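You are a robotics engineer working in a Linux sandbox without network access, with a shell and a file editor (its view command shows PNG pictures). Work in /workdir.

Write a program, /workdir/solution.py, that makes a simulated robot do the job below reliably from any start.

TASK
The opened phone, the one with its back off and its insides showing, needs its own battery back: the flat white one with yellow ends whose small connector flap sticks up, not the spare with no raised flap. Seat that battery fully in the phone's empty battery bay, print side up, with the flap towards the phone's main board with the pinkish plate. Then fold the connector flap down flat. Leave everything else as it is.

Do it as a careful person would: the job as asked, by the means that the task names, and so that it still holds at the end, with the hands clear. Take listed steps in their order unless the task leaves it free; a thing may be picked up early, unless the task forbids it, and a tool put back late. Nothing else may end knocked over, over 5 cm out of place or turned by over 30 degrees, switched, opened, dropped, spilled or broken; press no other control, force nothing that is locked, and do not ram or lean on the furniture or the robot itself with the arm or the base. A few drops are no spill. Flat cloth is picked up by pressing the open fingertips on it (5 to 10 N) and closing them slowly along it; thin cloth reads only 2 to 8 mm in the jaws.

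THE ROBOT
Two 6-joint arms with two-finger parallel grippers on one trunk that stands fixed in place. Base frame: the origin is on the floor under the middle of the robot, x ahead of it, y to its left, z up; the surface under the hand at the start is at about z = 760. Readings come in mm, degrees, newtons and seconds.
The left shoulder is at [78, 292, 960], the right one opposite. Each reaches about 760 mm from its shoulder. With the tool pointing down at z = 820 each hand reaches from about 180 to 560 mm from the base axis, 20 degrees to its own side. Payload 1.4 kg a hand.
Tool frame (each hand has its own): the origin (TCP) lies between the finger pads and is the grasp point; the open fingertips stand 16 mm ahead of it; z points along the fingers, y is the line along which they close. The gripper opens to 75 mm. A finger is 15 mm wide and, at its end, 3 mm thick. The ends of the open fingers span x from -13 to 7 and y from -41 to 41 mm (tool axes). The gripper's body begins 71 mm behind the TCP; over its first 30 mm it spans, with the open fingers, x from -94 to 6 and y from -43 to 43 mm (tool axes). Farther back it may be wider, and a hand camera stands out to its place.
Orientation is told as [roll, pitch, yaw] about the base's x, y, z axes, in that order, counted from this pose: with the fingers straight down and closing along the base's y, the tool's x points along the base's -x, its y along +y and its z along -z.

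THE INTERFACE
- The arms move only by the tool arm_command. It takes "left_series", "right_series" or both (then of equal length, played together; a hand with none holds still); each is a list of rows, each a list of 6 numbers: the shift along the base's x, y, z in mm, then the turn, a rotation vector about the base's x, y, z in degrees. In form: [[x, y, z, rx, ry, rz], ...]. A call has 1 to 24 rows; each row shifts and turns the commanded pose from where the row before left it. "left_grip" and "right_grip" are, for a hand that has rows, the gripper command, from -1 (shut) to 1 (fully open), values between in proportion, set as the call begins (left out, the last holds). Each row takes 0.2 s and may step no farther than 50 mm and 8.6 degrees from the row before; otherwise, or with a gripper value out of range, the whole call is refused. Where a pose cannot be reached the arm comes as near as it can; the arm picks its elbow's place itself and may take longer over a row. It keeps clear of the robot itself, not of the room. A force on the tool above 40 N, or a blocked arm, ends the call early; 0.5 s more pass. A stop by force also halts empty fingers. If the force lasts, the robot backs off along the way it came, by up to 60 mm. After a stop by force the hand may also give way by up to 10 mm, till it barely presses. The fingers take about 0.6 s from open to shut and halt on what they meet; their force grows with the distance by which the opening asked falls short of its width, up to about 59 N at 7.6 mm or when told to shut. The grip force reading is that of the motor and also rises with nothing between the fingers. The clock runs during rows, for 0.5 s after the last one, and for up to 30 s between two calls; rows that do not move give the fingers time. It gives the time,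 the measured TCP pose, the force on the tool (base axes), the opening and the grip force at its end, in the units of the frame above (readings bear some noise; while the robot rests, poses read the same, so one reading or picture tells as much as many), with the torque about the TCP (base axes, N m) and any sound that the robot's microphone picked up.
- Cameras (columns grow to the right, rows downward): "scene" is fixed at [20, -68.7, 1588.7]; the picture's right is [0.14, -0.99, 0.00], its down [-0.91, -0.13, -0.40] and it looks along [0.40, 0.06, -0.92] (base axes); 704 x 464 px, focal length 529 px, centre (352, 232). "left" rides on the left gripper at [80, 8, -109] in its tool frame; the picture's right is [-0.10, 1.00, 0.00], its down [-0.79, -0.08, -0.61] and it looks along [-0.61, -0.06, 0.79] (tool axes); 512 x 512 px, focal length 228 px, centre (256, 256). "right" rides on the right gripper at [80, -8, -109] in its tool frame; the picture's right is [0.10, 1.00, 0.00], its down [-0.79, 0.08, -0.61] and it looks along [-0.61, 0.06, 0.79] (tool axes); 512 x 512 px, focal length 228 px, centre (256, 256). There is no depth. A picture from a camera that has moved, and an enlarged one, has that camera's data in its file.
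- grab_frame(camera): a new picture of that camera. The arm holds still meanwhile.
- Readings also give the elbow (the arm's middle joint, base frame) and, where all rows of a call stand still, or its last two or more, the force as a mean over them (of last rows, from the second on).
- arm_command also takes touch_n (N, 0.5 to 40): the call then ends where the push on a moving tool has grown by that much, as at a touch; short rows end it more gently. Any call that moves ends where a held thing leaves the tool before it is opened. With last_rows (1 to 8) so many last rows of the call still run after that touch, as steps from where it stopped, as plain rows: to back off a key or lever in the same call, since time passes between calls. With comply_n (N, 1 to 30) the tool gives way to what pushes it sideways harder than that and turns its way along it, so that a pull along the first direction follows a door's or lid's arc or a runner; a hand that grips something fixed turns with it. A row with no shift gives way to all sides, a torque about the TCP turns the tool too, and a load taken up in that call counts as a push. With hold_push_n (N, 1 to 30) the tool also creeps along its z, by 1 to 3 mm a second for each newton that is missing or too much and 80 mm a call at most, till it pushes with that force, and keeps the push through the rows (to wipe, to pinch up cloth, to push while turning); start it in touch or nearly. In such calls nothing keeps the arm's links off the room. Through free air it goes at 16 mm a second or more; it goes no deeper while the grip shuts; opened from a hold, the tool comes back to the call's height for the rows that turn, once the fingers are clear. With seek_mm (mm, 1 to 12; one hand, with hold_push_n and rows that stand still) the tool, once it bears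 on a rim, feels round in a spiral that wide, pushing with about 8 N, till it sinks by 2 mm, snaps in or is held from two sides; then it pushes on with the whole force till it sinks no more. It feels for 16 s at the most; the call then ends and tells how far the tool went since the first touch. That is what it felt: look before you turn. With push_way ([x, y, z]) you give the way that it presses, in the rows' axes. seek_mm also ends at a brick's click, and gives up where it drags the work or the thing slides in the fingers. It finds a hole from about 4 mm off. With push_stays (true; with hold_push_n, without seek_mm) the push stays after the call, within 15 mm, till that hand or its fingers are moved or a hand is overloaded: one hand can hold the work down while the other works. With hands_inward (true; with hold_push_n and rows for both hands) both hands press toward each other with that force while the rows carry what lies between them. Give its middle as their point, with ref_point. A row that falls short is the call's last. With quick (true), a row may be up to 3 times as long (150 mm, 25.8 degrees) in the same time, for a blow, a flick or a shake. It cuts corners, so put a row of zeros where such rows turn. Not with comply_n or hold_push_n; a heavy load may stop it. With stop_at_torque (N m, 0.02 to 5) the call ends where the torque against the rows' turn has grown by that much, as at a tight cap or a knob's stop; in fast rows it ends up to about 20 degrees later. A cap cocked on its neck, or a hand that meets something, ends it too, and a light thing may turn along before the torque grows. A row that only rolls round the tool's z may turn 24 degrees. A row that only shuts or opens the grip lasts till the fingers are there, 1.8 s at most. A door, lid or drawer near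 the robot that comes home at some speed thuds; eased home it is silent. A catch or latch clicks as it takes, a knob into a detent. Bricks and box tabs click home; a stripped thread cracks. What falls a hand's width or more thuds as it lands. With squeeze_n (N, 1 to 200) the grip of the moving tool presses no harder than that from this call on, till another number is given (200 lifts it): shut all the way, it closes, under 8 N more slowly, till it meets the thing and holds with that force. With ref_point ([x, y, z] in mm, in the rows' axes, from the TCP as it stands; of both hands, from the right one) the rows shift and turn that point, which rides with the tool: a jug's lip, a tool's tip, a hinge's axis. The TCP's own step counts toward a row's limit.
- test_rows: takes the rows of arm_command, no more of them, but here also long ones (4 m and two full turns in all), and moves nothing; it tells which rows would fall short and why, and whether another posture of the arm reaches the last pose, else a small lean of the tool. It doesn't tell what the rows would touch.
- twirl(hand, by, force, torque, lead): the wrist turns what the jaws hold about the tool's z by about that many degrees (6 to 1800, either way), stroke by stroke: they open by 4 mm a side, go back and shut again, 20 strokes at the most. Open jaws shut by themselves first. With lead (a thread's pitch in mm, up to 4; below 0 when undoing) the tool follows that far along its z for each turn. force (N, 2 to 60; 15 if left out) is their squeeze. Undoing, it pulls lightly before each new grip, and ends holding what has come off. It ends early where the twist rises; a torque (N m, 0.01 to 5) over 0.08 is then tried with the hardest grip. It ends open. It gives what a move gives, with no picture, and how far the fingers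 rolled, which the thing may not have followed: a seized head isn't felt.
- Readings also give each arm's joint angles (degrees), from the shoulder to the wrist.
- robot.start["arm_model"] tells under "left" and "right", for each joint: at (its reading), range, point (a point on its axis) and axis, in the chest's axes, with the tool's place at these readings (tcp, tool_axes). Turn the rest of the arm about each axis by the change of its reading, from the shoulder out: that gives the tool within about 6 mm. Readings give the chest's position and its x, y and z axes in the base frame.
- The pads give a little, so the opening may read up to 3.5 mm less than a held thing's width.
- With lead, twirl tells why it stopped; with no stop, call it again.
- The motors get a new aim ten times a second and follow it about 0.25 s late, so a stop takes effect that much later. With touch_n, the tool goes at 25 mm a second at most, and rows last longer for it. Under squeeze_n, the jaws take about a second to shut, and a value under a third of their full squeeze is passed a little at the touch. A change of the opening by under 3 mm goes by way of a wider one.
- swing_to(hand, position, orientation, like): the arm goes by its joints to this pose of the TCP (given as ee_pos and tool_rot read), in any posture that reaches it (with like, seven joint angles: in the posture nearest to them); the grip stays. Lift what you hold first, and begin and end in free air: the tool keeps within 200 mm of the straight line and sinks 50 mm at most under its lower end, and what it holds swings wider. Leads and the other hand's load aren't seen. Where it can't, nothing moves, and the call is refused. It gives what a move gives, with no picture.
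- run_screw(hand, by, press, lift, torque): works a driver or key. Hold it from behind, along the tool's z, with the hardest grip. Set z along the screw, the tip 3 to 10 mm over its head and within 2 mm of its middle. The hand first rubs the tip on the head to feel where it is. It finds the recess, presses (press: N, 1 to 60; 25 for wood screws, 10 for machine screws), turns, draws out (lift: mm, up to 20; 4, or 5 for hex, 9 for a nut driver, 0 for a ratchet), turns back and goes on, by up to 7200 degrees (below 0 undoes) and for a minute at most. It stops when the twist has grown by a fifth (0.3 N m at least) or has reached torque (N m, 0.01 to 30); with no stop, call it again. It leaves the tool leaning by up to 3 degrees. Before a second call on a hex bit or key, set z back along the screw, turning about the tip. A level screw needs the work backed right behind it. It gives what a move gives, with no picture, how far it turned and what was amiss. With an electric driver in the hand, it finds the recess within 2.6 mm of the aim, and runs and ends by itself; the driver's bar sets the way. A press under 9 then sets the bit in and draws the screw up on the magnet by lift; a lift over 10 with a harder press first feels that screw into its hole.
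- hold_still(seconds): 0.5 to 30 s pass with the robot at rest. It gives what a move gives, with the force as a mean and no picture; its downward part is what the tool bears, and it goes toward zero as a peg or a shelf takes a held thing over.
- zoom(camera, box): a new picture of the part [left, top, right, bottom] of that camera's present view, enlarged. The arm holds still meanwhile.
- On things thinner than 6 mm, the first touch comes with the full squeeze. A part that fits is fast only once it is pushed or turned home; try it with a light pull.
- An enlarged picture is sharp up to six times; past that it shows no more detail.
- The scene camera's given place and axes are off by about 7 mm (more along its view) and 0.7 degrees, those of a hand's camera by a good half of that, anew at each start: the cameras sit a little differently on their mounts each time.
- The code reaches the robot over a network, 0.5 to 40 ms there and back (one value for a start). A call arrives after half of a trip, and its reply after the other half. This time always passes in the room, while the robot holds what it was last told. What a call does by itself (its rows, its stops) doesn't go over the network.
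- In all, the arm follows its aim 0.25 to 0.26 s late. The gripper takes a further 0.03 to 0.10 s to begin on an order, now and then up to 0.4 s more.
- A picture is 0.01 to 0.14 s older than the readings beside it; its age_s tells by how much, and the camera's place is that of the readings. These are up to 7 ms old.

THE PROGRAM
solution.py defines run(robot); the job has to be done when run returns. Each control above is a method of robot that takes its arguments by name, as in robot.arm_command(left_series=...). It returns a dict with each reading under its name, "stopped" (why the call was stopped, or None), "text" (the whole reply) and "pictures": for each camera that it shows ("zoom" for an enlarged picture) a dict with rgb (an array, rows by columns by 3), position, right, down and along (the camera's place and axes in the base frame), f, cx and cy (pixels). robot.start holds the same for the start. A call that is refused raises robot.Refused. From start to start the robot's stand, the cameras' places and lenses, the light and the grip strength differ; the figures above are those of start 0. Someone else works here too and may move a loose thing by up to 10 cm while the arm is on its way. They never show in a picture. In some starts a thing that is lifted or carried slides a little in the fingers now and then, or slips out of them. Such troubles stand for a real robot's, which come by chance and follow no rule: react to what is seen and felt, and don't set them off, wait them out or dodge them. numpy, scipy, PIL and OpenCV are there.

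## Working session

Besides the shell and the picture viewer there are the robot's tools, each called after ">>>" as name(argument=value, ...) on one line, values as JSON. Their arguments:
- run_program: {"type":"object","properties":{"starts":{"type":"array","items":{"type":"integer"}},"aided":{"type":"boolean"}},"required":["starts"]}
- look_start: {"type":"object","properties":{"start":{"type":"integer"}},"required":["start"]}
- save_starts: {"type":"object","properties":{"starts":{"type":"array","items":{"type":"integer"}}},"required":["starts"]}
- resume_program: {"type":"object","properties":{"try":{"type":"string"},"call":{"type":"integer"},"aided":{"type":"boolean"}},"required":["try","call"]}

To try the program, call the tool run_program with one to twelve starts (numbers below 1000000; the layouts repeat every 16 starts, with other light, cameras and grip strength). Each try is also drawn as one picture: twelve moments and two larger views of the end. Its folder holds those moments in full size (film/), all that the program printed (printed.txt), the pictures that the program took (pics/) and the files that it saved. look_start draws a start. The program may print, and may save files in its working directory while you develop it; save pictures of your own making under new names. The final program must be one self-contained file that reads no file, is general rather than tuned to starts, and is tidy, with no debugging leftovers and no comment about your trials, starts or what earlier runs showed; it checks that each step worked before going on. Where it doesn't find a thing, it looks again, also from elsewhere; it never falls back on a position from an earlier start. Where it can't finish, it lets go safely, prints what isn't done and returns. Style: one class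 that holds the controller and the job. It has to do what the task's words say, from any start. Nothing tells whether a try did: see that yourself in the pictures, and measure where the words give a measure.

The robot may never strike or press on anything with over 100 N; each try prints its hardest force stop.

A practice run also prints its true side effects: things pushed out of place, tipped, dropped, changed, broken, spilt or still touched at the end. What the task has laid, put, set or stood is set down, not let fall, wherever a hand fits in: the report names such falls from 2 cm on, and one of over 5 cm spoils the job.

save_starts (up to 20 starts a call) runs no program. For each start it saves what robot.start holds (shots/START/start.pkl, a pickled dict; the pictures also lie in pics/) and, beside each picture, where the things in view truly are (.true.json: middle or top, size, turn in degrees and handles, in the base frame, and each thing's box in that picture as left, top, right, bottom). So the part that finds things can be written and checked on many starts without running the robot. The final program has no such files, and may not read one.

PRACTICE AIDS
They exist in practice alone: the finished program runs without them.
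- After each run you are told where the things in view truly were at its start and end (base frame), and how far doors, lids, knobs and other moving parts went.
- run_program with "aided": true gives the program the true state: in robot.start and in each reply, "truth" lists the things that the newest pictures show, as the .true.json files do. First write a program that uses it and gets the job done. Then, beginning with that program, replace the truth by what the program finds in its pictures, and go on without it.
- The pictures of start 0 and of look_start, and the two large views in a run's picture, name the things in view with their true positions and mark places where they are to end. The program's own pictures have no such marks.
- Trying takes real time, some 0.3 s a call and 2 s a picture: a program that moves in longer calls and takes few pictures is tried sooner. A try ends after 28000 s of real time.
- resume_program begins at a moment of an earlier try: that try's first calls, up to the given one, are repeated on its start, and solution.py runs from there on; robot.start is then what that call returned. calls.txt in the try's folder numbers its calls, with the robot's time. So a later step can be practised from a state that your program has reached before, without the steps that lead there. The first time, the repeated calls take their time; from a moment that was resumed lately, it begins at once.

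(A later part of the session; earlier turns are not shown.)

View /workdir/runs/017_start433/film.png

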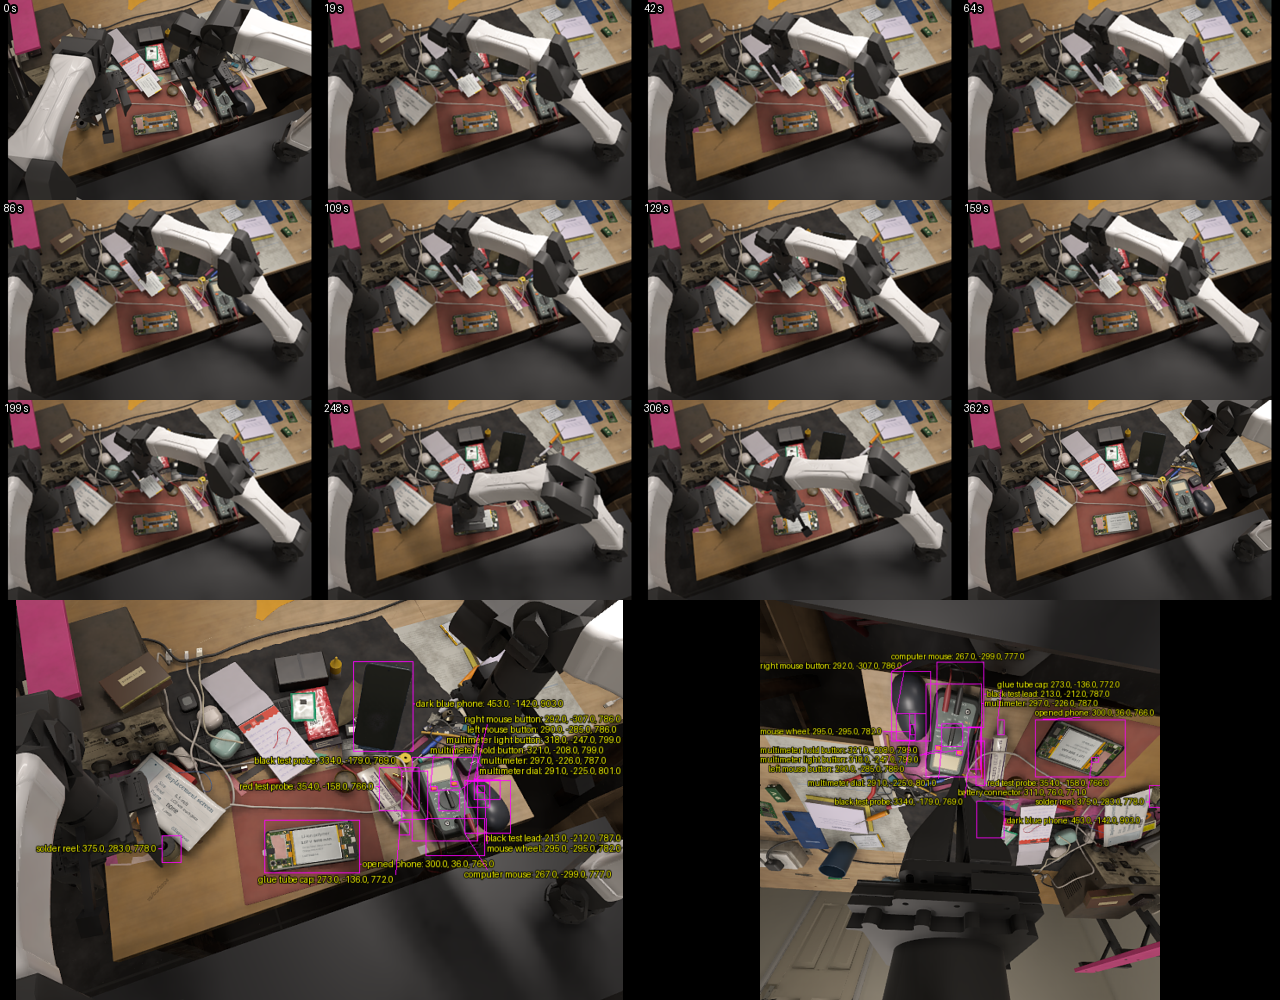

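```bash
cd /workdir; cp solution.py dev/final_017.py; cat sq.sh; cat build.sh; cat dev/head.py; sh build.sh; wc -l solution.py
```

```text
#!/bin/sh
# compact log
sed -E 's/ +/ /g; s/\[ /[/g; s/ \]/]/g; s/([0-9]\.[0-9])[0-9]{3,}/\1/g' $1/printed.txt | grep -v '^ *$' | grep -v "^{" | cut -c1-170
#!/bin/sh
# sh build.sh [final]
if [ "$1" = final ]; then cat dev/head.py dev/vis.py dev/ctl.py | grep -v '#DBG' > solution.py
else cat dev/head.py dev/vis.py dev/ctl.py $1 > solution.py; fi
python3 -m py_compile solution.py
"""Seat the phone's own battery in its bay and fold the connector flap down.

Lengths are in mm, angles in degrees, poses are 4 x 4 matrices.
"""
import base64

import cv2
import numpy as np
from scipy.spatial.transform import Rotation

# The phone's frame lies in the middle of the bay, level with its side rails; x points to the
# main board. A part is (x0, x1, y0, y1, z, colour, its sharp sides: w = x0, e = x1, s = y0, n = y1).
DARK, GREY, LIGHT = (55, 54, 54), (130, 130, 124), (190, 188, 185)
GREEN, ORANGE, COPPER = (55, 74, 42), (225, 140, 45), (185, 112, 45)
PHONE_PARTS = [
    (-73.7, 90.3, -38.0, 38.0, -0.3, DARK, ""),
    (-72.0, 88.5, -35.0, 35.0, -3.0, GREEN, ""),
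    (-45.9, 45.9, -34.0, 34.0, -4.5, (115, 115, 108), ""),
    (-45.9, -20.0, -34.0, 34.0, -4.5, (95, 94, 86), ""),
    (-33.1, 33.0, -30.7, -21.7, -4.45, (65, 72, 76), "w"),
    (9.05, 37.55, 19.7, 31.4, -4.45, (140, 135, 85), "wes"),
    (-45.9, 34.0, -21.7, -7.45, -4.45, COPPER, "n"),
    (34.0, 45.9, -26.0, -13.0, -4.45, COPPER, ""),
    (-36.7, 45.9, 7.1, 16.2, -4.3, COPPER, ""),
    (-18.4, 2.75, -3.4, 5.3, -4.45, DARK, "wes"),
    (4.55, 33.95, -2.7, 6.0, -4.45, DARK, "wes"),
    (-17.1, -1.9, 5.9, 17.0, -4.1, LIGHT, "wen"),
    (21.25, 32.6, 7.0, 16.5, -4.1, LIGHT, "wen"),
    (-47.5, -45.9, -34.0, 34.0, -0.3, GREY, "we"),
    (45.9, 47.5, -34.0, 34.0, -0.3, GREY, "we"),
    (-65.0, 81.0, -36.8, -34.0, 0.0, GREY, "sn"),
    (-65.0, 81.0, 34.0, 36.8, 0.0, GREY, "sn"),
    (-71.5, -55.4, 7.15, 31.8, -0.35, DARK, "sn"),
    (-65.9, -56.9, 12.4, 25.5, 0.1, LIGHT, "wesn"),
    (-72.3, -65.0, -4.7, 4.7, -0.3, LIGHT, "wesn"),
    (-54.1, -50.85, 7.0, 15.9, 0.1, LIGHT, "wsn"),
    (-54.1, -50.85, -21.9, -8.0, 0.1, LIGHT, "wsn"),
    (-50.85, -45.4, 7.0, 15.9, 0.1, ORANGE, "wsn"),
    (-50.85, -45.4, -21.9, -8.0, 0.1, ORANGE, "wsn"),
    (45.4, 50.9, 6.9, 16.5, 0.1, ORANGE, "esn"),
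    (45.4, 50.9, -26.7, -13.6, 0.1, ORANGE, "esn"),
    (53.3, 77.5, -27.9, 17.3, -0.7, (190, 150, 140), "s"),
    (74.4, 90.0, -4.4, 6.4, -0.25, DARK, "w"),
    (64.8, 72.85, 28.85, 34.0, -0.8, LIGHT, "wes"),
    (55.5, 84.5, 19.0, 27.5, 0.0, DARK, ""),
]
BAY = np.array([45.9, 34.0])  # half its length and width

# The battery's frame lies in the middle of its printed face; x points to the flap.
YELLOW, LABEL, GOLD = (205, 160, 45), (200, 200, 195), (185, 135, 65)
BATTERY_PARTS = [
    (-43.6, 39.4, -31.5, 31.5, 0.0, LABEL, ""),
    (-41.6, 37.2, -29.42, 29.42, 0.0, LABEL, "wesn"),
    (-43.9, -41.6, -31.5, 1.5, 0.0, YELLOW, "n"),
    (39.4, 43.95, -31.5, 31.5, -0.9, YELLOW, "w"),
]
BATTERY = np.array([44.0, 31.75])  # half its length and width
THICKNESS = 4.3
# The flap's frame lies on its hinge; x points to the plug at its end.
HINGE = (43.8, -3.0, 0.5)
FLAP_PARTS = [
    (0.3, 4.0, -3.4, 3.4, 0.5, DARK),
    (4.3, 8.3, -4.5, -2.8, 1.0, GOLD),
    (4.3, 8.3, -2.8, 2.8, 1.0, (120, 120, 120)),
    (4.3, 8.3, 2.8, 4.5, 1.0, GOLD),
]
# The lettering on the label: a one-bit PNG in steps of 0.25 mm from PRINT_CORNER.
PRINT_CORNER = (-32.0, -23.0)
PRINT_PNG = """
iVBORw0KGgoAAAANSUhEUgAAAPAAAAC4AQAAAAD1JVw+AAAEs0lEQVRYw+3Xv27bRhgA8O98rI8BCJ7SLDRKkLIdZJZToKBRQlKR
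oujWV1DiILO2cgiiU2iEGoSoY4YgeYWO2UqVQZQhcPoGPcNDtpRuFw0E2eORtihLcoakQIvqW0Toh7v7eH95AP+DUGaPmwDsIuuz
RwIovIQ3c+YrWcYn58YCe6zHWqP3Hh7iBCUcWk9JUkmtx7Kw93vq4CFNccahl9CUzJj0xzxOmg7RLUp8DvF9k1YY+6zLPcskukkC
xIG7JpHcmbEjTHfxo5xNBwdVhkbOuu7gx7DAKGCeYH0lZ9OczSrT4xDign3JmzkfVbnIHDFwBJM5/mxc4bxt4sy3zWacvxiWjFZy
rJtYdotZdkvJPosFI8GE4EXun/KcuU4pmeRMnwuOsrPKs1AwcJ3IEeOmHNDJOfegYwjW0BSmHNrid0P0dcaXzB2+ahV0P4rdy9m+
nOnlvI51fDis5X+zc57K3xRSJHY8sU3i0E7pFGxecCLXUuZnOJVMQjuzE2jJYhY6Z5IVzOzUcqHpVRhHkyCg+bbsEqaDaYGTLwz6
DKUw9Tj2J8GIlExz9ox8caT4CCVZhU0qjhrTBFl3K8VvcZZx4k/8EfGPRGuCmWhbLrpmE4/wuxNO+hP8loxEapYNOKRJ0SGuRQIc
jUt+nolDw8o5BsoKJv6MRRFqAuJ5t5QcSPZzfgYlmy60ispp5o8LHkkmIqfYtYrMc45EadEtIvM8HfIiZ/2M7TMORtQiov+mZWlX
soVPSg6oeGfJnmuZZ4xyRu/8tyS1fxEsjgGvabn3PcluwRkuBxTlbCeuHNCc/xIsJoOYDkSMnti0waNT046rs8cERxw+ZzsTasMG
W6+0dfxXv2/VfBIXj83KN2+Vsdwx0cnZ5lnhfLNCSDKWyyEaxwkOQptiCg/Ajnj8I5qMGYmKNl7eNh6jYWdvGMHwOzDvNYYHaHjH
0e7hIq+NK4cwqDfCW7XvH4Jx/aoSweArQ9sp+NsN9ZHkg8ZrwXevHvo5qyX/cJKI0o1WeHv/tSydYhjcNNTPC35ZN3OG8AAEq9dr
mxie3DDUm2XlNVk5hLdKVm7BQPBewW8axiN400EDkfkr0O7WtAN0eM/QOpF876fH8UOYiPfuU/YA0Zdo+rXohhoJe2VPzW4J+PKx
2fgoXscnj31FrALR7YNiirbmtvt2HT2Wq0CuFMGNuetgpwMjcWJ0zrm8t5RRb0NfcLw/VUk03f45medGGzFWgzu76kDZHdxGQ6hX
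uRbuM7gKN7A6UL/UdpBygZm4CNZg5xtV1Rva7liZuxjCFqtr9Rq7sa2q+E9lu3ah9BWo27wV7myrA7im1NULmVOoa+IbfmdbdMs1
bReU9hxvwt6haPvOtvpE2TV2DWUvnGdb2SjWBIq6Sre8DSwLdPngfIAhXs/fdfzbA4UexSH5bdkqMBEncdoKuJ30Qm2Bmygme0f7
r7p2fMoX2UI/wdavjaMGGnOuL/AX4ujeChuag8ZhZ5G3+gy/4I7k7lIm09haxcbYnzieu4qdY/+94a6svHfcPzKsriYyD5dk3oqY
7uhd8WLh8RJ2KCenf7QmMWJZlC7hGJ9mLZ8j1gqSpWPSXp+0/2j8DRw+DK/YJUAdAAAAAElFTkSuQmCC
"""

# The hand's frame lies between the ends of its fingers; z runs up them, x away from the camera.
TCP_IN_HAND = (0.5, 0.0, 16.0)
CAMERA_AT = (-79.5, -8.0, 125.0)
CAMERA_AXES = [(-0.0975, 0.9952, 0.0), (0.7864, 0.0770, 0.6128), (0.6099, 0.0597, -0.7902)]
# A finger, with y counted from its pad: lines (from, to, outward) of its outline, and its hull.
FINGER_OUTLINE = [
    ((-4.5, 3.65, 1.8), (-4.5, 7.25, 21.6), (0, 0.98, -0.18)),
    ((-3.5, 0.0, 0.0), (4.0, 0.0, 0.0), (0, -1, 0)),
    ((7.6, 0.0, 2.1), (16.9, 0.0, 12.5), (0, -1, 0)),
    ((-5.5, 1.2, 0.0), (-5.5, 2.3, 0.0), (-0.79, 0, -0.61)),
]
FINGER_HULL = [(-7, -1, -1), (-7, 4.5, -1), (6, -1, -1), (-7, 33, 73), (70, -1, 73), (-7, -1, 73)]

BLACK_LEVEL = 25
TONE_MIX = np.float32([[0.2, 0.2, 0.2], [0.8, -0.8, 0], [0.4, 0.4, -0.8]])
LEAST_QUALITY = {"phone": 0.68, "battery": 0.55}  # the share of a model's marks that must fit
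GOOD_QUALITY = 0.8

BENCH_Z = 760.0
WORK_AREA = (400.0, 0.0)
REST = {"left": (280.0, 290.0, 990.0), "right": (260.0, -220.0, 990.0)}
CARRY_HEIGHT = 25.0  # of the battery's underside over the phone
FLAT, RAISED = 2.5, 12.0  # flap angles
SQUEEZE, MAX_PUSH = 25.0, 22.0  # N
MAX_LAG = np.array([10, 10, 12, 3, 3, 3])  # how far the aim may lie beyond the goal
BEARING_LAG = 10.5  # an aim this far under the hand means that the fingers bear on something
903 solution.py
```

>>> run_program(starts=[433,100,766])

```text
start 433: the program ran to its end; ended at 209 s after 210 calls; force stops 0; side effects: none; picture: runs/018_start433/film.png
truly, at the start (base frame, mm): opened phone middle [300.0, 37.0, 766.0], turned -101.0 degrees; dark blue phone middle [453.0, -142.0, 903.0], turned -120.0 degrees; glue tube cap middle [273.0, -136.0, 772.0], turned -171.0 degrees; solder reel middle [375.0, 283.0, 778.0], turned -90.0 degrees; multimeter hold button middle [321.0, -208.0, 799.0], slid to -0.0 (shut 0.0, open 2.0); multimeter dial middle [291.0, -225.0, 801.0], turned to 0.0 degrees (shut 0.0, open 225.0); screen film middle [301.0, 42.0, 762.0], turned -101.0 degrees; black test lead middle [213.0, -212.0, 787.0]; screen glue tube middle [338.0, -125.0, 771.0], turned -171.0 degrees; red rubber work mat middle [339.0, 35.0, 761.0], turned -90.0 degrees; black test probe middle [334.0, -179.0, 769.0], turned 179.0 degrees; red test probe middle [354.0, -158.0, 766.0], turned -160.0 degrees; multimeter light button middle [318.0, -247.0, 799.0], slid to -0.0 (shut 0.0, open 2.0); multimeter middle [297.0, -226.0, 787.0], turned -95.0 degrees; looped white cable middle [383.0, -56.0, 770.0]; red hook probe middle [447.0, 81.0, 768.0], turned -100.0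 degrees
truly, at the end (base frame, mm): opened phone middle [300.0, 37.0, 766.0], turned -101.0 degrees; battery connector middle [311.0, 77.0, 771.0], turned to -0.4 degrees (shut 0.0, open 70.0); multimeter dial middle [291.0, -225.0, 801.0], turned to 0.0 degrees (shut 0.0, open 225.0); multimeter hold button middle [321.0, -208.0, 799.0], slid to -0.0 (shut 0.0, open 2.0); multimeter light button middle [318.0, -247.0, 799.0], slid to -0.0 (shut 0.0, open 2.0); black test lead middle [213.0, -212.0, 787.0]; multimeter middle [297.0, -226.0, 787.0], turned -95.0 degrees; dark blue phone middle [453.0, -142.0, 903.0], turned -120.0 degrees; solder reel middle [375.0, 283.0, 778.0], turned -90.0 degrees; left mouse button middle [290.0, -285.0, 786.0], turned to -0.0 degrees (shut 0.0, open 1.0); mouse wheel middle [295.0, -295.0, 782.0], turned to 0.0 degrees (shut 0.0, open 360.0); right mouse button middle [292.0, -307.0, 786.0], turned to -0.0 degrees (shut 0.0, open 1.0); black test probe middle [334.0, -179.0, 769.0], turned 179.0 degrees; computer mouse middle [267.0, -299.0, 777.0], turned -83.0 degrees; glue tube cap middle [273.0, -136.0, 772.0], turned -171.0 degrees; red test probe middle [354.0, -158.0, 766.0], turned -160.0 degrees
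truly, parts that move: multimeter hold button slides from 0 (shut) to 2 (open) mm: -0 at the start, -0 to -0 on the way, -0 at the end; multimeter dial turns from 0 (shut) to 225 (open) degrees: 0 at the start, 0 to 0 on the way, 0 at the end; multimeter light button slides from 0 (shut) to 2 (open) mm: -0 at the start, -0 to -0 on the way, -0 at the end; left mouse button turns from 0 (shut) to 1 (open) degrees: -0 at the start, -0 to -0 on the way, -0 at the end; mouse wheel turns from 0 (shut) to 360 (open) degrees: 0 at the start, 0 to 0 on the way, 0 at the end; right mouse button turns from 0 (shut) to 1 (open) degrees: -0 at the start, -0 to -0 on the way, -0 at the end; battery connector turns from 0 (shut) to 70 (open) degrees: 40 at the start, -0.6 to 40 on the way, -0.4 at the end; opened phone power button slides from 0 (shut) to 1 (open) mm: -0 at the start, -0 to -0 on the way, -0 at the end
  74.09 789.92   0.45   0.86  77.12] lag [-0.2  2.1  8.3] [-2.2, -5.6, -1.8] 0.3 0.2 
    . 203.7 [298.74  45.65 823.81  -0.36   0.58   2.69] lag [-0.1  0.4  4.8] [1.5, 2.9, -0.4] 0.3 0.0 
  fit battery 12 1.0 [297.32  29.98 777.78   0.09  -0.44  76.82]
  flap 0.93 [-2  0  2  4]
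in bay [ 5.82  2.09 -1.73 -0.03 -0.42  0.08] [-3.96  0.1 ] [-2.03 -2.06 -1.39 -1.42]
  fit battery 3 1.0 [297.34  29.98 777.73   0.07  -0.48  76.83]
  fit phone 3 0.24 [294.31  25.01 783.18   4.08  -0.45  76.77]
  fit phone 6 0.97 [297.31  29.73 777.83   0.26  -0.41  76.69]
in bay [ 0.25  0.02 -0.09 -0.18 -0.07  0.13] [1.58 2.12] [-0.04 -0.25  0.06 -0.14]
The battery is seated and its flap lies flat.
    . 205.3 [297.35  42.95 852.22  -1.06   1.26   2.83] lag [1.2 2.5 7.8] [-1.4, -0.8, -2.5] 0.3 0.1 
    . 206.7 [263.33  41.34 911.41  -0.45   0.58   1.72] lag [-3.5  1.5  8.6] [-2.3, -2.7, -2.0] 0.3 0.1 
    . 209.4 [ 263.64 -218.71  987.6    -0.     -0.17    0.11] lag [-3.6 -1.3  2.4] [3.6, 1.5, 1.7] 0.3 0.0

start 100: the program ran to its end; ended at 101 s after 94 calls; force stops 0; side effects: none; picture: runs/018_start100/film.png
truly, at the start (base frame, mm): opened phone middle [300.0, 37.0, 766.0], turned -101.0 degrees; battery connector middle [493.0, 25.0, 788.0], turned to 40.0 degrees (shut 0.0, open 70.0); dark blue phone middle [453.0, -142.0, 903.0], turned -120.0 degrees; multimeter hold button middle [321.0, -208.0, 799.0], slid to -0.0 (shut 0.0, open 2.0); screen glue tube middle [338.0, -125.0, 771.0], turned -171.0 degrees; glue tube cap middle [273.0, -136.0, 772.0], turned -171.0 degrees; black test probe middle [334.0, -179.0, 769.0], turned 179.0 degrees; multimeter dial middle [291.0, -225.0, 801.0], turned to 0.0 degrees (shut 0.0, open 225.0); red test probe middle [354.0, -158.0, 766.0], turned -160.0 degrees; looped white cable middle [383.0, -56.0, 770.0]; phone stand middle [456.0, -144.0, 835.0], turned -120.0 degrees; brass nozzle middle [378.0, -168.0, 766.0], turned -134.0 degrees; flux tin middle [399.0, -66.0, 768.0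], turned -90.0 degrees; multimeter light button middle [318.0, -247.0, 799.0], slid to -0.0 (shut 0.0, open 2.0); multimeter middle [298.0, -225.0, 787.0], turned -95.0 degrees; red tape liner middle [465.0, 134.0, 762.0], turned -160.0 degrees
truly, at the end (base frame, mm): opened phone middle [300.0, 37.0, 766.0], turned -101.0 degrees; battery connector middle [311.0, 77.0, 771.0], turned to -0.1 degrees (shut 0.0, open 70.0); multimeter dial middle [291.0, -225.0, 801.0], turned to 0.0 degrees (shut 0.0, open 225.0); multimeter hold button middle [321.0, -208.0, 799.0], slid to -0.0 (shut 0.0, open 2.0); multimeter light button middle [318.0, -247.0, 799.0], slid to -0.0 (shut 0.0, open 2.0); black test lead middle [213.0, -212.0, 787.0]; multimeter middle [298.0, -225.0, 787.0], turned -95.0 degrees; dark blue phone middle [453.0, -142.0, 903.0], turned -120.0 degrees; solder reel middle [374.0, 283.0, 778.0], turned -90.0 degrees; left mouse button middle [290.0, -285.0, 786.0], turned to -0.0 degrees (shut 0.0, open 1.0); mouse wheel middle [295.0, -295.0, 782.0], turned to 0.0 degrees (shut 0.0, open 360.0); right mouse button middle [292.0, -307.0, 786.0], turned to -0.0 degrees (shut 0.0, open 1.0); black test probe middle [334.0, -179.0, 769.0], turned 179.0 degrees; computer mouse middle [267.0, -299.0, 777.0], turned -83.0 degrees; glue tube cap middle [273.0, -136.0, 772.0], turned -171.0 degrees; red test probe middle [354.0, -158.0, 766.0], turned -160.0 degrees
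truly, parts that move: battery connector turns from 0 (shut) to 70 (open) degrees: 40 at the start, -0.1 to 40 on the way, -0.1 at the end; multimeter hold button slides from 0 (shut) to 2 (open) mm: -0 at the start, -0 to -0 on the way, -0 at the end; multimeter dial turns from 0 (shut) to 225 (open) degrees: 0 at the start, 0 to 0 on the way, 0 at the end; multimeter light button slides from 0 (shut) to 2 (open) mm: -0 at the start, -0 to -0 on the way, -0 at the end; left mouse button turns from 0 (shut) to 1 (open) degrees: -0 at the start, -0 to -0 on the way, -0 at the end; mouse wheel turns from 0 (shut) to 360 (open) degrees: 0 at the start, 0 to 0 on the way, 0 at the end; right mouse button turns from 0 (shut) to 1 (open) degrees: -0 at the start, -0 to -0 on the way, -0 at the end; opened phone volume button slides from 0 (shut) to 1 (open) mm: -0 at the start, -0 to -0 on the way, -0 at the end
3815600317675 [-0.04  0.07  0.39 -0.24  0.11  0.03]
    . 90.9 [307.62  74.53 786.92   0.3    1.38  81.37] lag [2.  4.4 9.6] [0.2, -0.5, -1.3] 0.0 42.6 
    . 94.6 [300.08  48.87 815.64  -0.82   0.69   7.18] lag [2.3 1.2 5. ] [-1.2, -0.7, -1.8] 0.0 43.3 
  fit battery 12 1.0 [299.21  28.44 772.33  -0.28  -0.61  81.02]
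  flap 0.91 [-4 -2  0  2  4]
in bay [-1.06 -1.7   0.47 -0.49 -0.41  0.01] [0.84 0.54] [ 0.43 -0.11  1.06  0.51]
  fit battery 3 1.0 [299.18  28.44 772.31  -0.28  -0.66  81.04]
  fit phone 3 0.98 [299.11  28.2  772.45  -0.1   -0.65  80.77]
in bay [ 0.25 -0.03 -0.14 -0.18 -0.01  0.27] [1.5  2.01] [-0.04 -0.24 -0.04 -0.23]
The battery is seated and its flap lies flat.
    . 96.5 [298.61  47.68 854.16  -1.44   1.38   7.16] lag [1.3 1.  5.9] [2.3, 2.0, -1.3] 0.0 43.1 
    . 97.6 [261.11  47.34 915.03  -0.4    0.13   3.61] lag [-1.1  0.2  5. ] [5.8, 6.7, 1.6] 0.0 42.8 
    . 100.5 [ 261.19 -217.53  989.13   -0.06    0.17   -0.11] lag [-1.2 -2.5  0.9] [1.7, 2.2, 0.9] 0.0 43.4

start 766: the program ran to its end; ended at 109 s after 99 calls; force stops 0; side effects: none; picture: runs/018_start766/film.png
truly, at the start (base frame, mm): opened phone middle [350.0, 37.0, 766.0], turned -101.0 degrees; glue tube cap middle [323.0, -136.0, 772.0], turned -171.0 degrees; multimeter hold button middle [371.0, -208.0, 799.0], slid to -0.0 (shut 0.0, open 2.0); screen glue tube middle [388.0, -125.0, 771.0], turned -171.0 degrees; multimeter dial middle [341.0, -225.0, 801.0], turned to 0.0 degrees (shut 0.0, open 225.0); black test lead middle [263.0, -212.0, 787.0]; opened phone volume button middle [320.0, 81.0, 766.0], slid to -0.0 (shut 0.0, open 1.0); black test probe middle [384.0, -179.0, 769.0], turned 179.0 degrees; dark blue phone middle [503.0, -142.0, 903.0], turned -120.0 degrees; red test probe middle [404.0, -158.0, 766.0], turned -160.0 degrees; multimeter middle [348.0, -225.0, 787.0], turned -95.0 degrees; multimeter light button middle [368.0, -247.0, 799.0], slid to -0.0 (shut 0.0, open 2.0); looped white cable middle [433.0, -56.0, 770.0]; screen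 film middle [351.0, 42.0, 762.0], turned -101.0 degrees; solder reel middle [424.0, 283.0, 778.0], turned -90.0 degrees; red rubber work mat middle [389.0, 35.0, 761.0], turned -90.0 degrees
truly, at the end (base frame, mm): opened phone middle [350.0, 37.0, 766.0], turned -101.0 degrees; battery connector middle [361.0, 77.0, 771.0], turned to -0.1 degrees (shut 0.0, open 70.0); black test lead middle [263.0, -212.0, 787.0]; multimeter dial middle [341.0, -225.0, 801.0], turned to 0.0 degrees (shut 0.0, open 225.0); multimeter hold button middle [371.0, -208.0, 799.0], slid to -0.0 (shut 0.0, open 2.0); multimeter light button middle [368.0, -247.0, 799.0], slid to -0.0 (shut 0.0, open 2.0); multimeter middle [348.0, -225.0, 787.0], turned -95.0 degrees; left mouse button middle [340.0, -285.0, 786.0], turned to -0.0 degrees (shut 0.0, open 1.0); mouse wheel middle [345.0, -295.0, 782.0], turned to 0.0 degrees (shut 0.0, open 360.0); right mouse button middle [342.0, -307.0, 786.0], turned to -0.0 degrees (shut 0.0, open 1.0); computer mouse middle [317.0, -299.0, 777.0], turned -83.0 degrees; glue tube cap middle [323.0, -136.0, 772.0], turned -171.0 degrees; solder reel middle [424.0, 283.0, 778.0], turned -90.0 degrees; black test probe middle [384.0, -179.0, 769.0], turned 179.0 degrees; dark blue phone middle [503.0, -142.0, 903.0], turned -120.0 degrees; red test probe middle [404.0, -158.0, 766.0], turned -160.0 degrees
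truly, parts that move: multimeter hold button slides from 0 (shut) to 2 (open) mm: -0 at the start, -0 to -0 on the way, -0 at the end; multimeter dial turns from 0 (shut) to 225 (open) degrees: 0 at the start, 0 to 0 on the way, 0 at the end; opened phone volume button slides from 0 (shut) to 1 (open) mm: -0 at the start, -0 to -0 on the way, -0 at the end; multimeter light button slides from 0 (shut) to 2 (open) mm: -0 at the start, -0 to -0 on the way, -0 at the end; left mouse button turns from 0 (shut) to 1 (open) degrees: -0 at the start, -0 to -0 on the way, -0 at the end; mouse wheel turns from 0 (shut) to 360 (open) degrees: 0 at the start, 0 to 0 on the way, 0 at the end; right mouse button turns from 0 (shut) to 1 (open) degrees: -0 at the start, -0 to -0 on the way, -0 at the end; battery connector turns from 0 (shut) to 70 (open) degrees: 40 at the start, -0.1 to 40 on the way, -0.1 at the end
46003851 [-0.33  0.36  0.83  0.07 -5.09  0.15]
    . 98.9 [358.85  67.72 788.72   0.93  -3.73  78.42] lag [2.2 3.6 9. ] [-0.1, -0.7, -1.3] 0.4 0.1 
    . 102.7 [350.34  44.37 815.86  -0.05   0.92   4.01] lag [ 2.5 -1.   5.6] [4.3, 4.8, -0.3] 0.4 0.0 
  fit battery 12 1.0 [351.21  22.53 773.46   0.    -0.4   77.97]
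  flap 0.93 [-4 -2  0  2  4  6]
in bay [ 0.84 -1.16  0.26 -0.43 -0.36  0.13] [0.99 0.99] [ 0.23 -0.25  0.78  0.3 ]
  fit battery 3 1.0 [351.21  22.54 773.41  -0.11  -0.44  77.98]
  fit phone 3 0.99 [351.11  22.3  773.55   0.11  -0.43  77.7 ]
in bay [ 0.25 -0.04 -0.14 -0.22 -0.02  0.28] [1.49 1.99] [-0.03 -0.28 -0.01 -0.25]
The battery is seated and its flap lies flat.
    . 104.6 [347.76  42.32 852.68  -0.52   1.62   4.04] lag [2.4 1.9 7.3] [-1.4, -0.6, -1.7] 0.4 0.1 
    . 106.1 [262.43  41.98 915.14   0.23   0.22   2.24] lag [-2.5  0.4  4.9] [4.6, 5.0, 1.0] 0.4 0.0 
    . 108.9 [ 262.53 -217.64  989.64    0.46   -0.11   -0.06] lag [-2.5 -2.2  0.4] [4.6, 2.8, 3.1] 0.4 0.0
```

```bash
cd /workdir; sh sq.sh runs/018_start433 | grep -v "fit " | sed -n 1,150p
```

```text
 . 3.7 [262.43 -218.41 989.1 -0.4 -0.11 -0.11] lag [-2.4 -1.7 0.9] [5.6, 1.7, 2.9] 75.1 0.0 
 match scene phone 0.82 [283.99 41.02 775. 0. 0. 78.]
 match scene battery 0.76 [438.14 25.01 775. 0. 0. 18.]
 flap 0.84 [36 38 40 42 44]
lean (0, 0, 0) [30.2]
 . 12.1 [260.67 38.3 953.61 -0.8 -4.48 78.71] lag [-0.6 0.8 -1.9] [0.9, 1.8, -0.1] 75.1 0.0 
lean (0, 0, 0) [29.71]
 . 13.9 [278.16 44.88 857.79 0.01 -0.98 78.7] lag [3.1 -3.5 -6.1] [-0.8, -0.5, 1.7] 75.1 0.0 
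mount [1 1 1 1 1 1 1 0 0 0 1 1 1 0] [-0.79 2.9 6.88] [-0.5 -0.2 -0.25 -0.01 0.03 -0.]
skew [1.13 0.32 0.] [298.1 22.25 778.62 -0. 0. 76.7]
lean (0, -5, 0) [-50.71 8.8]
 . 18.0 [426.67 27.51 853.11 2.2 -8.7 16.11] lag [2.8 -1. -4.3] [-9.5, -9.0, -3.0] 75.1 0.1 
in bay [24.88 -143.75 11.17 2.11 0.56 -63.29] [-27.1 -163.3] [10.43 12.77 9.57 11.91]
in bay [-0. 0. 0. -0. 0. -0.] [1.9 2.25] [0. 0. 0. 0.]
LIE elsewhere
 . 20.5 [426.87 27.51 853.31 2.2 -8.7 16.11] lag [2.6 -1. -4.5] [-5.6, -4.6, -0.7] 75.1 0.1 
lean (0, -5, 0) [-49.28 9.57]
in bay [24.88 -143.75 11.13 2.1 0.55 -63.3] [-27.1 -163.31] [10.38 12.71 9.54 11.87]
 . 22.9 [439.67 16.71 825.14 1.55 -6.16 13.88] lag [2.1 -0.7 -5.2] [-4.4, -3.4, -0.1] 75.1 0.0 
 . 24.0 [444.03 14.83 814.82 2.08 -4.66 13.21] lag [0.7 -1.7 -3.9] [-8.9, -6.1, -0.9] 75.1 0.0 
 flap 0.94 [12 14 16 18 20 22 24 26 28 30 32 34 36 38 40 42 44 46 48 50]
 . 25.3 [445.49 15.04 805.42 2.08 -4.84 13.21] lag [-0.2 -2.3 -6.] [1.5, 2.4, 1.0] 75.1 0.0 
 . 26.2 [442.92 14.31 798.01 2.07 -4.25 13.21] lag [1.7 -2.2 -3.4] [2.4, 2.9, 0.9] 75.1 0.1 
 flap 0.94 [16 18 20 22 24 26 28 30 32 34 36 38 40 42 44 46 48 50 52]
 . 27.6 [444.98 14.72 793.61 2.07 -4.46 13.39] lag [0.7 -2.2 -7.] [-4.4, -2.7, 1.2] 75.1 0.1 
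 . 28.5 [444.98 14.62 788.51 2.07 -4.46 13.39] lag [0.2 -2.1 -6.8] [-0.2, 0.3, 1.4] 75.1 0.0 
 . 29.2 [444.52 14.31 786.91 2.06 -4.25 13.4] lag [0.2 -1.7 -6.5] [-5.4, -4.5, -0.1] 75.1 0.1 
before grip [-0.1 -0.33 0.66] [-0.15 -0.33 -3.41 0.1 -4.94 0.04]
 . 31.7 [443.36 14.42 784.51 2.17 -4.06 13.51] lag [1.3 -1.8 -4.1] [5.2, 5.1, 1.9] 55.1 0.1 
 . 34.1 [443.25 15.55 785.01 2.29 -4.05 13.5] lag [1.4 -2.9 -4.6] [0.1, 1.6, 0.1] 75.1 0.0 
 . 36.0 [439.84 12.68 802.9 1.89 -3.16 13.55] lag [3.2 2.7 8.1] [-2.4, -1.9, -2.1] 75.1 0.0 
 . 36.9 [438.75 11.41 823.85 3.48 -6.14 13.25] lag [0.9 1.2 7.] [8.2, 5.7, 0.8] 75.1 0.1 
lean (0, -10, 0) [-59.81 2.93 23.71]
 . 37.9 [442.6 12.79 838.72 0.06 -8.85 13.93] lag [1.6 2.9 7.9] [5.2, 2.5, -0.4] 75.1 0.0 
in bay [28.85 -142.2 12.62 2.13 0.41 -62.61] [-31.36 -161.86] [11.75 14.11 11.12 13.49]
in bay [0. 0. 0. 0. 0. 0.] [1.9 2.25] [-0. 0. -0. 0.]
LIE elsewhere
 . 40.5 [442.67 13.21 839.93 -0.23 -9.04 13.61] lag [1.6 2.4 6.7] [1.5, 2.0, -1.6] 75.1 0.1 
lean (0, -10, 0) [-54.27 7.55 25.38]
in bay [28.76 -142.38 11.17 2.42 0.54 -62.29] [-31.41 -162.07] [10.25 12.92 9.42 12.1]
 . 42.1 [443.76 16.74 823.15 1.17 -9.75 13.68] lag [1.4 1.1 4.4] [4.9, 4.3, 0.9] 75.1 0.0 
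 . 43.0 [441.88 16.49 814.54 2.21 -9.36 14.1] lag [3.2 1.3 5.7] [6.7, 5.7, -0.3] 75.1 0.1 
 flap 0.95 [14 16 18 20 22 24 26 28 30 32 34 36 38 40 42 44 46 48 50 52 54]
 . 44.3 [445.96 18.1 810.57 2.79 -10.16 13.7] lag [1.3 -0.8 -0.6] [2.3, 2.1, 0.4] 75.1 0.1 
 . 45.2 [445.07 18.17 806.27 2.68 -10.15 13.68] lag [1.4 -2.5 -3.9] [-5.8, -5.4, 0.5] 75.1 0.1 
 . 46.1 [446.12 16.75 803.96 2.68 -9.96 13.5] lag [0.1 -2.8 -6.1] [-3.4, -2.2, 1.4] 75.1 0.1 
 . 46.9 [444.75 15.67 799.85 2.49 -9.66 13.4] lag [0.4 -2.5 -4.9] [-8.5, -5.4, 0.9] 75.1 0.0 
 flap 0.94 [18 20 22 24 26 28 30 32 34 36 38 40 42 44 46 48 50 52 54]
 . 48.3 [443.49 14.92 788.62 2.07 -8.96 13.4] lag [1.1 -1.7 -3.4] [-8.4, -5.7, -0.9] 75.1 0.1 
 . 49.0 [444.49 15.8 787.74 2.26 -9.34 13.42] lag [0.4 -1.9 -4.5] [2.3, 1.9, 1.5] 75.1 0.1 
 . 49.7 [444.49 15.5 786.14 2.26 -9.34 13.42] lag [0.1 -1.6 -4.2] [1.1, 1.6, 0.4] 75.1 0.0 
before grip [0.32 -0.43 -0.16] [0.34 -0.43 -3.73 0.08 -9.88 -0.09]
 . 52.2 [443.25 15.62 784.83 2.39 -9.27 13.41] lag [1.3 -1.7 -2.9] [-4.8, -3.4, 0.2] 55.1 0.1 
 . 54.5 [443.05 16.25 785.33 2.5 -9.26 13.51] lag [1.5 -2.3 -3.4] [0.3, -0.2, 0.1] 75.1 0.0 
 . 56.2 [439.36 13.91 801.19 1.9 -8.04 13.62] lag [3.4 2.1 10.1] [0.6, -0.6, -2.5] 75.1 0.1 
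 . 57.2 [438.01 12.82 824.97 1.67 -7.46 13.75] lag [1.2 1. 5.4] [-1.6, -1.9, -2.1] 75.1 0.2 
lean (0, -10, 0) [-59.6 3.12 23.85]
 . 58.0 [442.16 15.17 842.93 0.3 -9.16 14.13] lag [1.5 1.2 3.3] [2.6, 0.8, -1.8] 75.1 0.0 
in bay [24.46 -142.79 11.96 2.16 0.44 -61.81] [-27.31 -162.55] [11.1 13.49 10.43 12.81]
in bay [0. 0. 0. 0. 0. -0.] [1.9 2.25] [0. 0. -0. -0.]
LIE elsewhere
 . 60.6 [442.29 15.37 842.93 0.28 -9.27 14.13] lag [1.4 1. 3.3] [-1.6, -2.4, -1.5] 75.1 0.1 
lean (0, -5, 0) [5.2 20.34]
in bay [24.42 -142.77 11.95 2.13 0.48 -61.82] [-27.27 -162.53] [11.15 13.51 10.4 12.76]
 . 62.3 [431.31 10.91 822.95 1.08 -6.55 14.26] lag [1. 0.1 2.4] [-1.2, -1.1, -0.3] 75.1 0.0 
 . 63.4 [427.43 9.42 819.33 1.79 -5.39 14.61] lag [1. -0.6 -0.8] [3.5, 2.6, 0.5] 75.1 0.1 
 . 64.3 [424.86 7.36 814.41 2.17 -4.47 14.51] lag [2.2 0.3 -0.2] [-7.1, -5.2, -1.1] 75.1 0.0 
 flap 0.95 [16 18 20 22 24 26 28 30 32 34 36 38 40 42 44 46 48 50 52 54]
 . 65.7 [428.59 7.72 810.02 2.29 -4.98 14.47] lag [0.2 -1.3 -6.8] [-0.8, -1.3, 1.8] 75.1 0.0 
 . 66.8 [428.11 6.96 801.12 2.36 -5.06 14.5] lag [-0.3 -2.1 -5.9] [0.5, 1.8, 1.6] 75.1 0.1 
 flap 0.93 [18 20 22 24 26 28 30 32 34 36 38 40 42 44 46 48 50 52 54 56]
 . 68.1 [428.29 6.45 791.41 2.06 -4.58 14.81] lag [-1.2 -2.3 -6.6] [0.9, 1.0, 2.4] 75.1 0.1 
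 . 68.9 [427.27 5.51 787.91 1.95 -4.48 14.81] lag [-1. -1.7 -6.7] [0.0, 0.2, 1.3] 75.1 0.1 
 . 69.6 [427.37 6.13 786.51 2.08 -4.47 14.6] lag [-1.2 -2. -6.5] [0.2, 0.9, 2.3] 75.1 0.2 
before grip [0.25 0.06 0.42] [-17.79 0.06 -3.63 0.06 -5.05 0.11]
 . 72.1 [426.53 5.2 783.01 2.08 -3.97 14.64] lag [-0.5 -1.1 -3.] [-0.1, 0.9, 1.1] 63.2 22.1 
 . 73.7 [423.32 3.9 796.9 1.56 -3.09 14.75] lag [3. 1.1 12.7] [-0.1, 1.0, -0.2] 55.4 0.1 stopped in row 6 (right hand): the held thing left the tool; the commanded pose i
 . 75.5 [420.81 2.03 814.29 1.17 -2.2 14.85] lag [2.3 1.7 8.6] [0.3, -0.7, -2.1] 55.4 0.1 
 . 76.4 [418.64 0.3 834.69 0.86 -1.48 14.97] lag [2. 1.6 8.9] [0.5, 0.4, -2.8] 55.4 0.0 
lean (0, -10, 0) [-53.54 7.79 23.13]
 . 77.3 [441.62 7.12 851.12 -0.3 -8.89 15.01] lag [-0.4 2. 8.3] [12.5, 8.0, 0.4] 55.4 0.0 
in bay [22.99 -138.32 12.53 2.2 0.38 -63.4] [-25.16 -157.87] [11.6 14.04 11.02 13.46]
in bay [0. -0. 0. -0. 0. 0.] [1.9 2.25] [-0. -0. 0. 0.]
LIE elsewhere
 . 80.2 [442.17 7.35 852.03 -0.22 -9.08 14.92] lag [-0.9 1.8 7.4] [6.5, 4.3, 1.2] 75.1 0.1 
lean (0, -10, 0) [-75.4 -25.2 18.37]
in bay [22.71 -137.77 12.01 2.15 0.57 -63.41] [-24.88 -157.31] [11.25 13.64 10.38 12.76]
 . 82.4 [450.49 14.86 837.28 1.39 -10.67 13.88] lag [0.4 0.5 -5.] [-5.2, -4.4, -0.5] 75.1 0.1 
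 . 83.9 [454.17 17.06 819.76 2.09 -9.95 12.89] lag [0.1 -0.9 -4.2] [-4.7, -3.2, -0.6] 75.1 0.0 
 . 84.8 [455.78 16.19 814.35 2.29 -9.62 12.7] lag [-0.6 -0.7 -3.3] [-5.9, -4.9, -1.1] 75.1 0.0 
 flap 0.94 [10 12 14 16 18 20 22 24 26 28 30 32 34 36 38 40 42 44 46 48 50 52]
 . 86.2 [457.34 17.34 805.54 2.48 -9.54 12.6] lag [-1.8 -2.3 -5.6] [-10.0, -7.6, 0.1] 75.1 0.0 
 . 87.1 [457.47 17.24 801.85 2.5 -9.63 12.6] lag [-2.5 -3.4 -6.8] [0.5, -0.1, 1.9] 75.1 0.1 
 . 87.8 [455.02 14.32 795.83 2.18 -9.03 12.62] lag [-0.9 -1.7 -3.1] [-1.8, -0.2, 1.1] 75.1 0.1 
 flap 0.94 [14 16 18 20 22 24 26 28 30 32 34 36 38 40 42 44 46 48 50 52 54]
 . 89.0 [457.07 16.04 794.55 2.51 -9.63 12.47] lag [-1.9 -2.4 -8.6] [-0.3, -0.3, 2.5] 75.1 0.1 
 . 89.9 [456.84 15.93 788.95 2.49 -9.54 12.48] lag [-2.1 -2.6 -8.9] [-0.1, 0.5, 1.6] 75.1 0.0 
 . 90.6 [455.2 14.89 783.42 2.07 -8.94 12.63] lag [-0.8 -1.8 -5.3] [-2.2, -1.5, 1.2] 75.1 0.1 
 . 91.4 [455.85 15.93 783.53 2.2 -9.13 12.71] lag [-0.6 -2.4 -3.5] [-9.7, -7.9, -0.4] 75.1 0.1 
 . 92.1 [455.83 15.2 784.02 2.09 -9.03 12.63] lag [-0.2 -1.9 -2.2] [-5.2, -3.7, 0.6] 75.1 0.1 
 . 92.8 [456.71 15.41 782.13 2.09 -9.32 12.6] lag [-0.6 -1.9 1.1] [-1.6, -0.1, 1.3] 75.1 0.0 
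 . 93.5 [455.98 15.31 782.33 2.1 -9.24 12.6] lag [-0.1 -1.7 3.7] [-1.1, -0.4, -0.4] 75.1 0.1 
 . 94.3 [454.78 13.76 782.82 1.97 -8.84 12.61] lag [1.3 0. 5.9] [8.5, 6.9, -0.3] 75.1 0.2 
 . 95.0 [455.66 14.78 783.93 1.97 -9.13 12.64] lag [1.6 0.3 7.1] [5.7, 4.2, -0.6] 75.1 0.1 
 . 95.7 [455.26 15.08 783.83 1.99 -9.14 12.7] lag [2.5 0.5 8.7] [0.0, -0.1, -2.5] 75.1 0.1 
before grip [-1.76 -1.42 -2.64] [16.73 -1.42 -6.54 -0.18 -9.57 -0.]
 . 96.6 [456.33 15.75 786.44 2.2 -9.45 12.59] lag [2.1 0.9 8.2] [3.5, 2.7, -2.4] 75.1 0.1 
before grip [-0.18 -0.87 -0.46] [17.91 -0.87 -4.11 -0.03 -9.91 -0.01]
 . 99.1 [457.24 16.2 788.15 2.28 -9.84 12.5] lag [1.3 0.5 6.5] [0.9, 2.1, -0.9] 55.1 0.1 
 . 101.0 [457.33 16.2 788.25 2.28 -9.84 12.5] lag [1.2 0.5 6.4] [-0.4, 0.4, -1.1] 75.1 0.0 
 . 102.5 [456.11 16.02 811.24 2.09 -9.32 12.6] lag [1.1 0.1 3.] [-10.4, -8.3, -1.2] 75.1 0.1 
 . 103.8 [456.28 15.41 828.63 2.1 -9.24 12.6] lag [-0.2 0.6 2.2] [6.8, 4.9, 1.3] 75.1 0.0 
lean (0, -5, 0) [-42.58 11.9]
 . 104.8 [441.96 12.65 839.4 1.68 -8.35 12.93] lag [-3.2 -0.3 6.9] [8.2, 5.8, -0.2] 75.1 0.0 
in bay [23.02 -137.98 12.26 2.18 0.61 -63.52] [-25.14 -157.5] [11.53 13.94 10.58 12.99]
in bay [0. -0. -0. 0. 0. 0.] [1.9 2.25] [-0. -0. -0. -0.]
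LIE elsewhere
 . 107.5 [441.04 12.45 839. 1.68 -8.23 13.01] lag [-2.3 -0.1 7.3] [6.3, 4.3, -0.4] 75.1 0.2 
lean (0, -5, 0) [-37.12 14.01]
in bay [23.54 -138.62 12.66 2.2 0.51 -63.54] [-25.65 -158.14] [11.83 14.27 11.05 13.48]
 . 109.1 [439.49 13.31 833.16 2.27 -6.72 12.86] lag [-2. -0.8 -4.6] [4.7, 4.0, 1.1] 75.1 0.1 
 . 110.4 [437.27 11.56 820.32 2.07 -5.15 12.88] lag [-0.2 0.3 -5.4] [-3.0, -1.9, 0.7] 75.1 0.1 
 . 111.3 [437.79 12.09 815.91 1.97 -4.44 12.8] lag [0.3 0.4 -5.6] [-4.6, -2.2, -0.2] 75.1 0.1 
 flap 0.94 [10 12 14 16 18 20 22 24 26 28 30 32 34 36 38 40 42 44 46 48 50 52]
 . 112.8 [439.76 13.13 803.82 2.09 -4.74 12.8] lag [-0.6 -1.8 -5.6] [0.8, 1.3, 1.3] 75.1 0.1 
 . 113.8 [439.32 11.03 798.61 2.17 -4.25 12.62] lag [-0.6 -1.6 -3.9] [3.3, 3.4, 0.2] 75.1 0.1 
 flap 0.94 [14 16 18 20 22 24 26 28 30 32 34 36 38 40 42 44 46 48 50 52]
 . 115.1 [440.17 11.54 793.61 2.17 -4.43 12.91] lag [-1.6 -2.1 -7.4] [4.3, 3.2, 1.3] 75.1 0.1 
 . 116.0 [439.85 10.84 789.11 2.18 -4.34 12.92] lag [-2.1 -1.8 -7.9] [0.4, 1.4, 1.6] 75.1 0.0 
 . 116.7 [439.1 10.4 786.01 2.06 -4.13 12.92] lag [-2. -1.3 -6.6] [-1.8, -1.1, 0.9] 75.1 0.0 
before grip [-0.16 -0.72 -0.33] [-0.13 -0.72 -4.41 0.07 -4.8 0.02]
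 . 119.2 [438.35 10.28 781.01 2.08 -3.96 12.93] lag [-1.3 -1.2 -1.6] [1.9, 1.2, 1.3] 63.2 21.7 
 . 121.1 [437.27 8.76 804.6 1.78 -3.25 12.91] lag [0.9 1.4 5.] [-5.2, -3.4, -1.5] 63.2 22.1 
held [-0.19 -1.45 -9.29 0.1 -4.14 0.07]
 . 124.4 [300.97 19.09 797.99 0.48 -3.52 76.38] lag [-1.6 2.5 5.6] [3.9, 3.5, -1.4] 63.2 21.4 
held [-0.17 -1.45 -9.33 0.08 -4.15 0.06]
in bay [-4.74 -4.15 28.93 -0.05 0.7 -0.65] [-3.19 -2.4] [29.49 29.44 28.43 28.37]
 . 125.9 [301.02 26. 794. -0.12 -4.81 76.95] lag [-3.6 -0.2 -2.] [2.0, 0.6, 1.1] 63.2 21.8 
 . 127.0 [299.69 27.04 787.3 -0.05 -4.94 77.07] lag [-4.3 -2. -4.1] [0.3, 0.1, 0.7] 63.2 21.5 
 . 127.9 [297.64 24.62 782.4 0.75 -4.33 77.28] lag [-3.7 -1.1 -3.4] [-0.6, -1.0, 1.2] 63.2 21.4 
held [-0.16 -1.44 -9.29 0.1 -4.17 0.08]
in bay [0.62 0.8 13.79 0.22 -0.17 0.36] [1.08 1.18] [13.54 13.79 13.8 14.05]
 . 129.1 [297.67 25.32 778.3 0.69 -4.31 77.25] lag [-3.3 -2.3 -4.8] [-2.2, -4.7, 1.2] 63.2 21.7 
 . 129.8 [296.45 24.66 775.1 0.67 -4.14 77.07] lag [-1.7 -2.8 -4.2] [-2.9, -5.5, 1.2] 63.2 21.8 
 . 130.5 [297.42 23.21 773.5 0.77 -3.92 76.87] lag [-1.5 -2. -3.1] [-2.1, -1.8, 0.5] 63.2 21.6 
 . 131.2 [297.42 23.21 773.6 0.77 -3.92 76.87] lag [-0.9 -1.6 -2.4] [-1.7, -1.6, 0.2] 63.2 21.3 
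 . 131.9 [297.68 24.06 772.3 0.56 -4.12 76.96] lag [-0.6 -2. -0.5] [0.2, -0.8, 0.5] 63.2 21.8 
 . 132.6 [297.88 23.56 772.6 0.56 -4.12 76.84] lag [-0.4 -1.7 0.7] [1.0, -0.5, -0.8] 63.2 22.0 
 . 133.3 [296.84 22.28 772.6 0.68 -3.84 76.87] lag [0.8 -0.3 2.1] [-2.6, -2.3, -1.0] 63.2 21.8 
 . 134.1 [297.64 22.71 772.89 0.68 -3.9 76.87] lag [1. 0.3 3.1] [0.9, 1.8, -1.7] 63.2 22.1 
```

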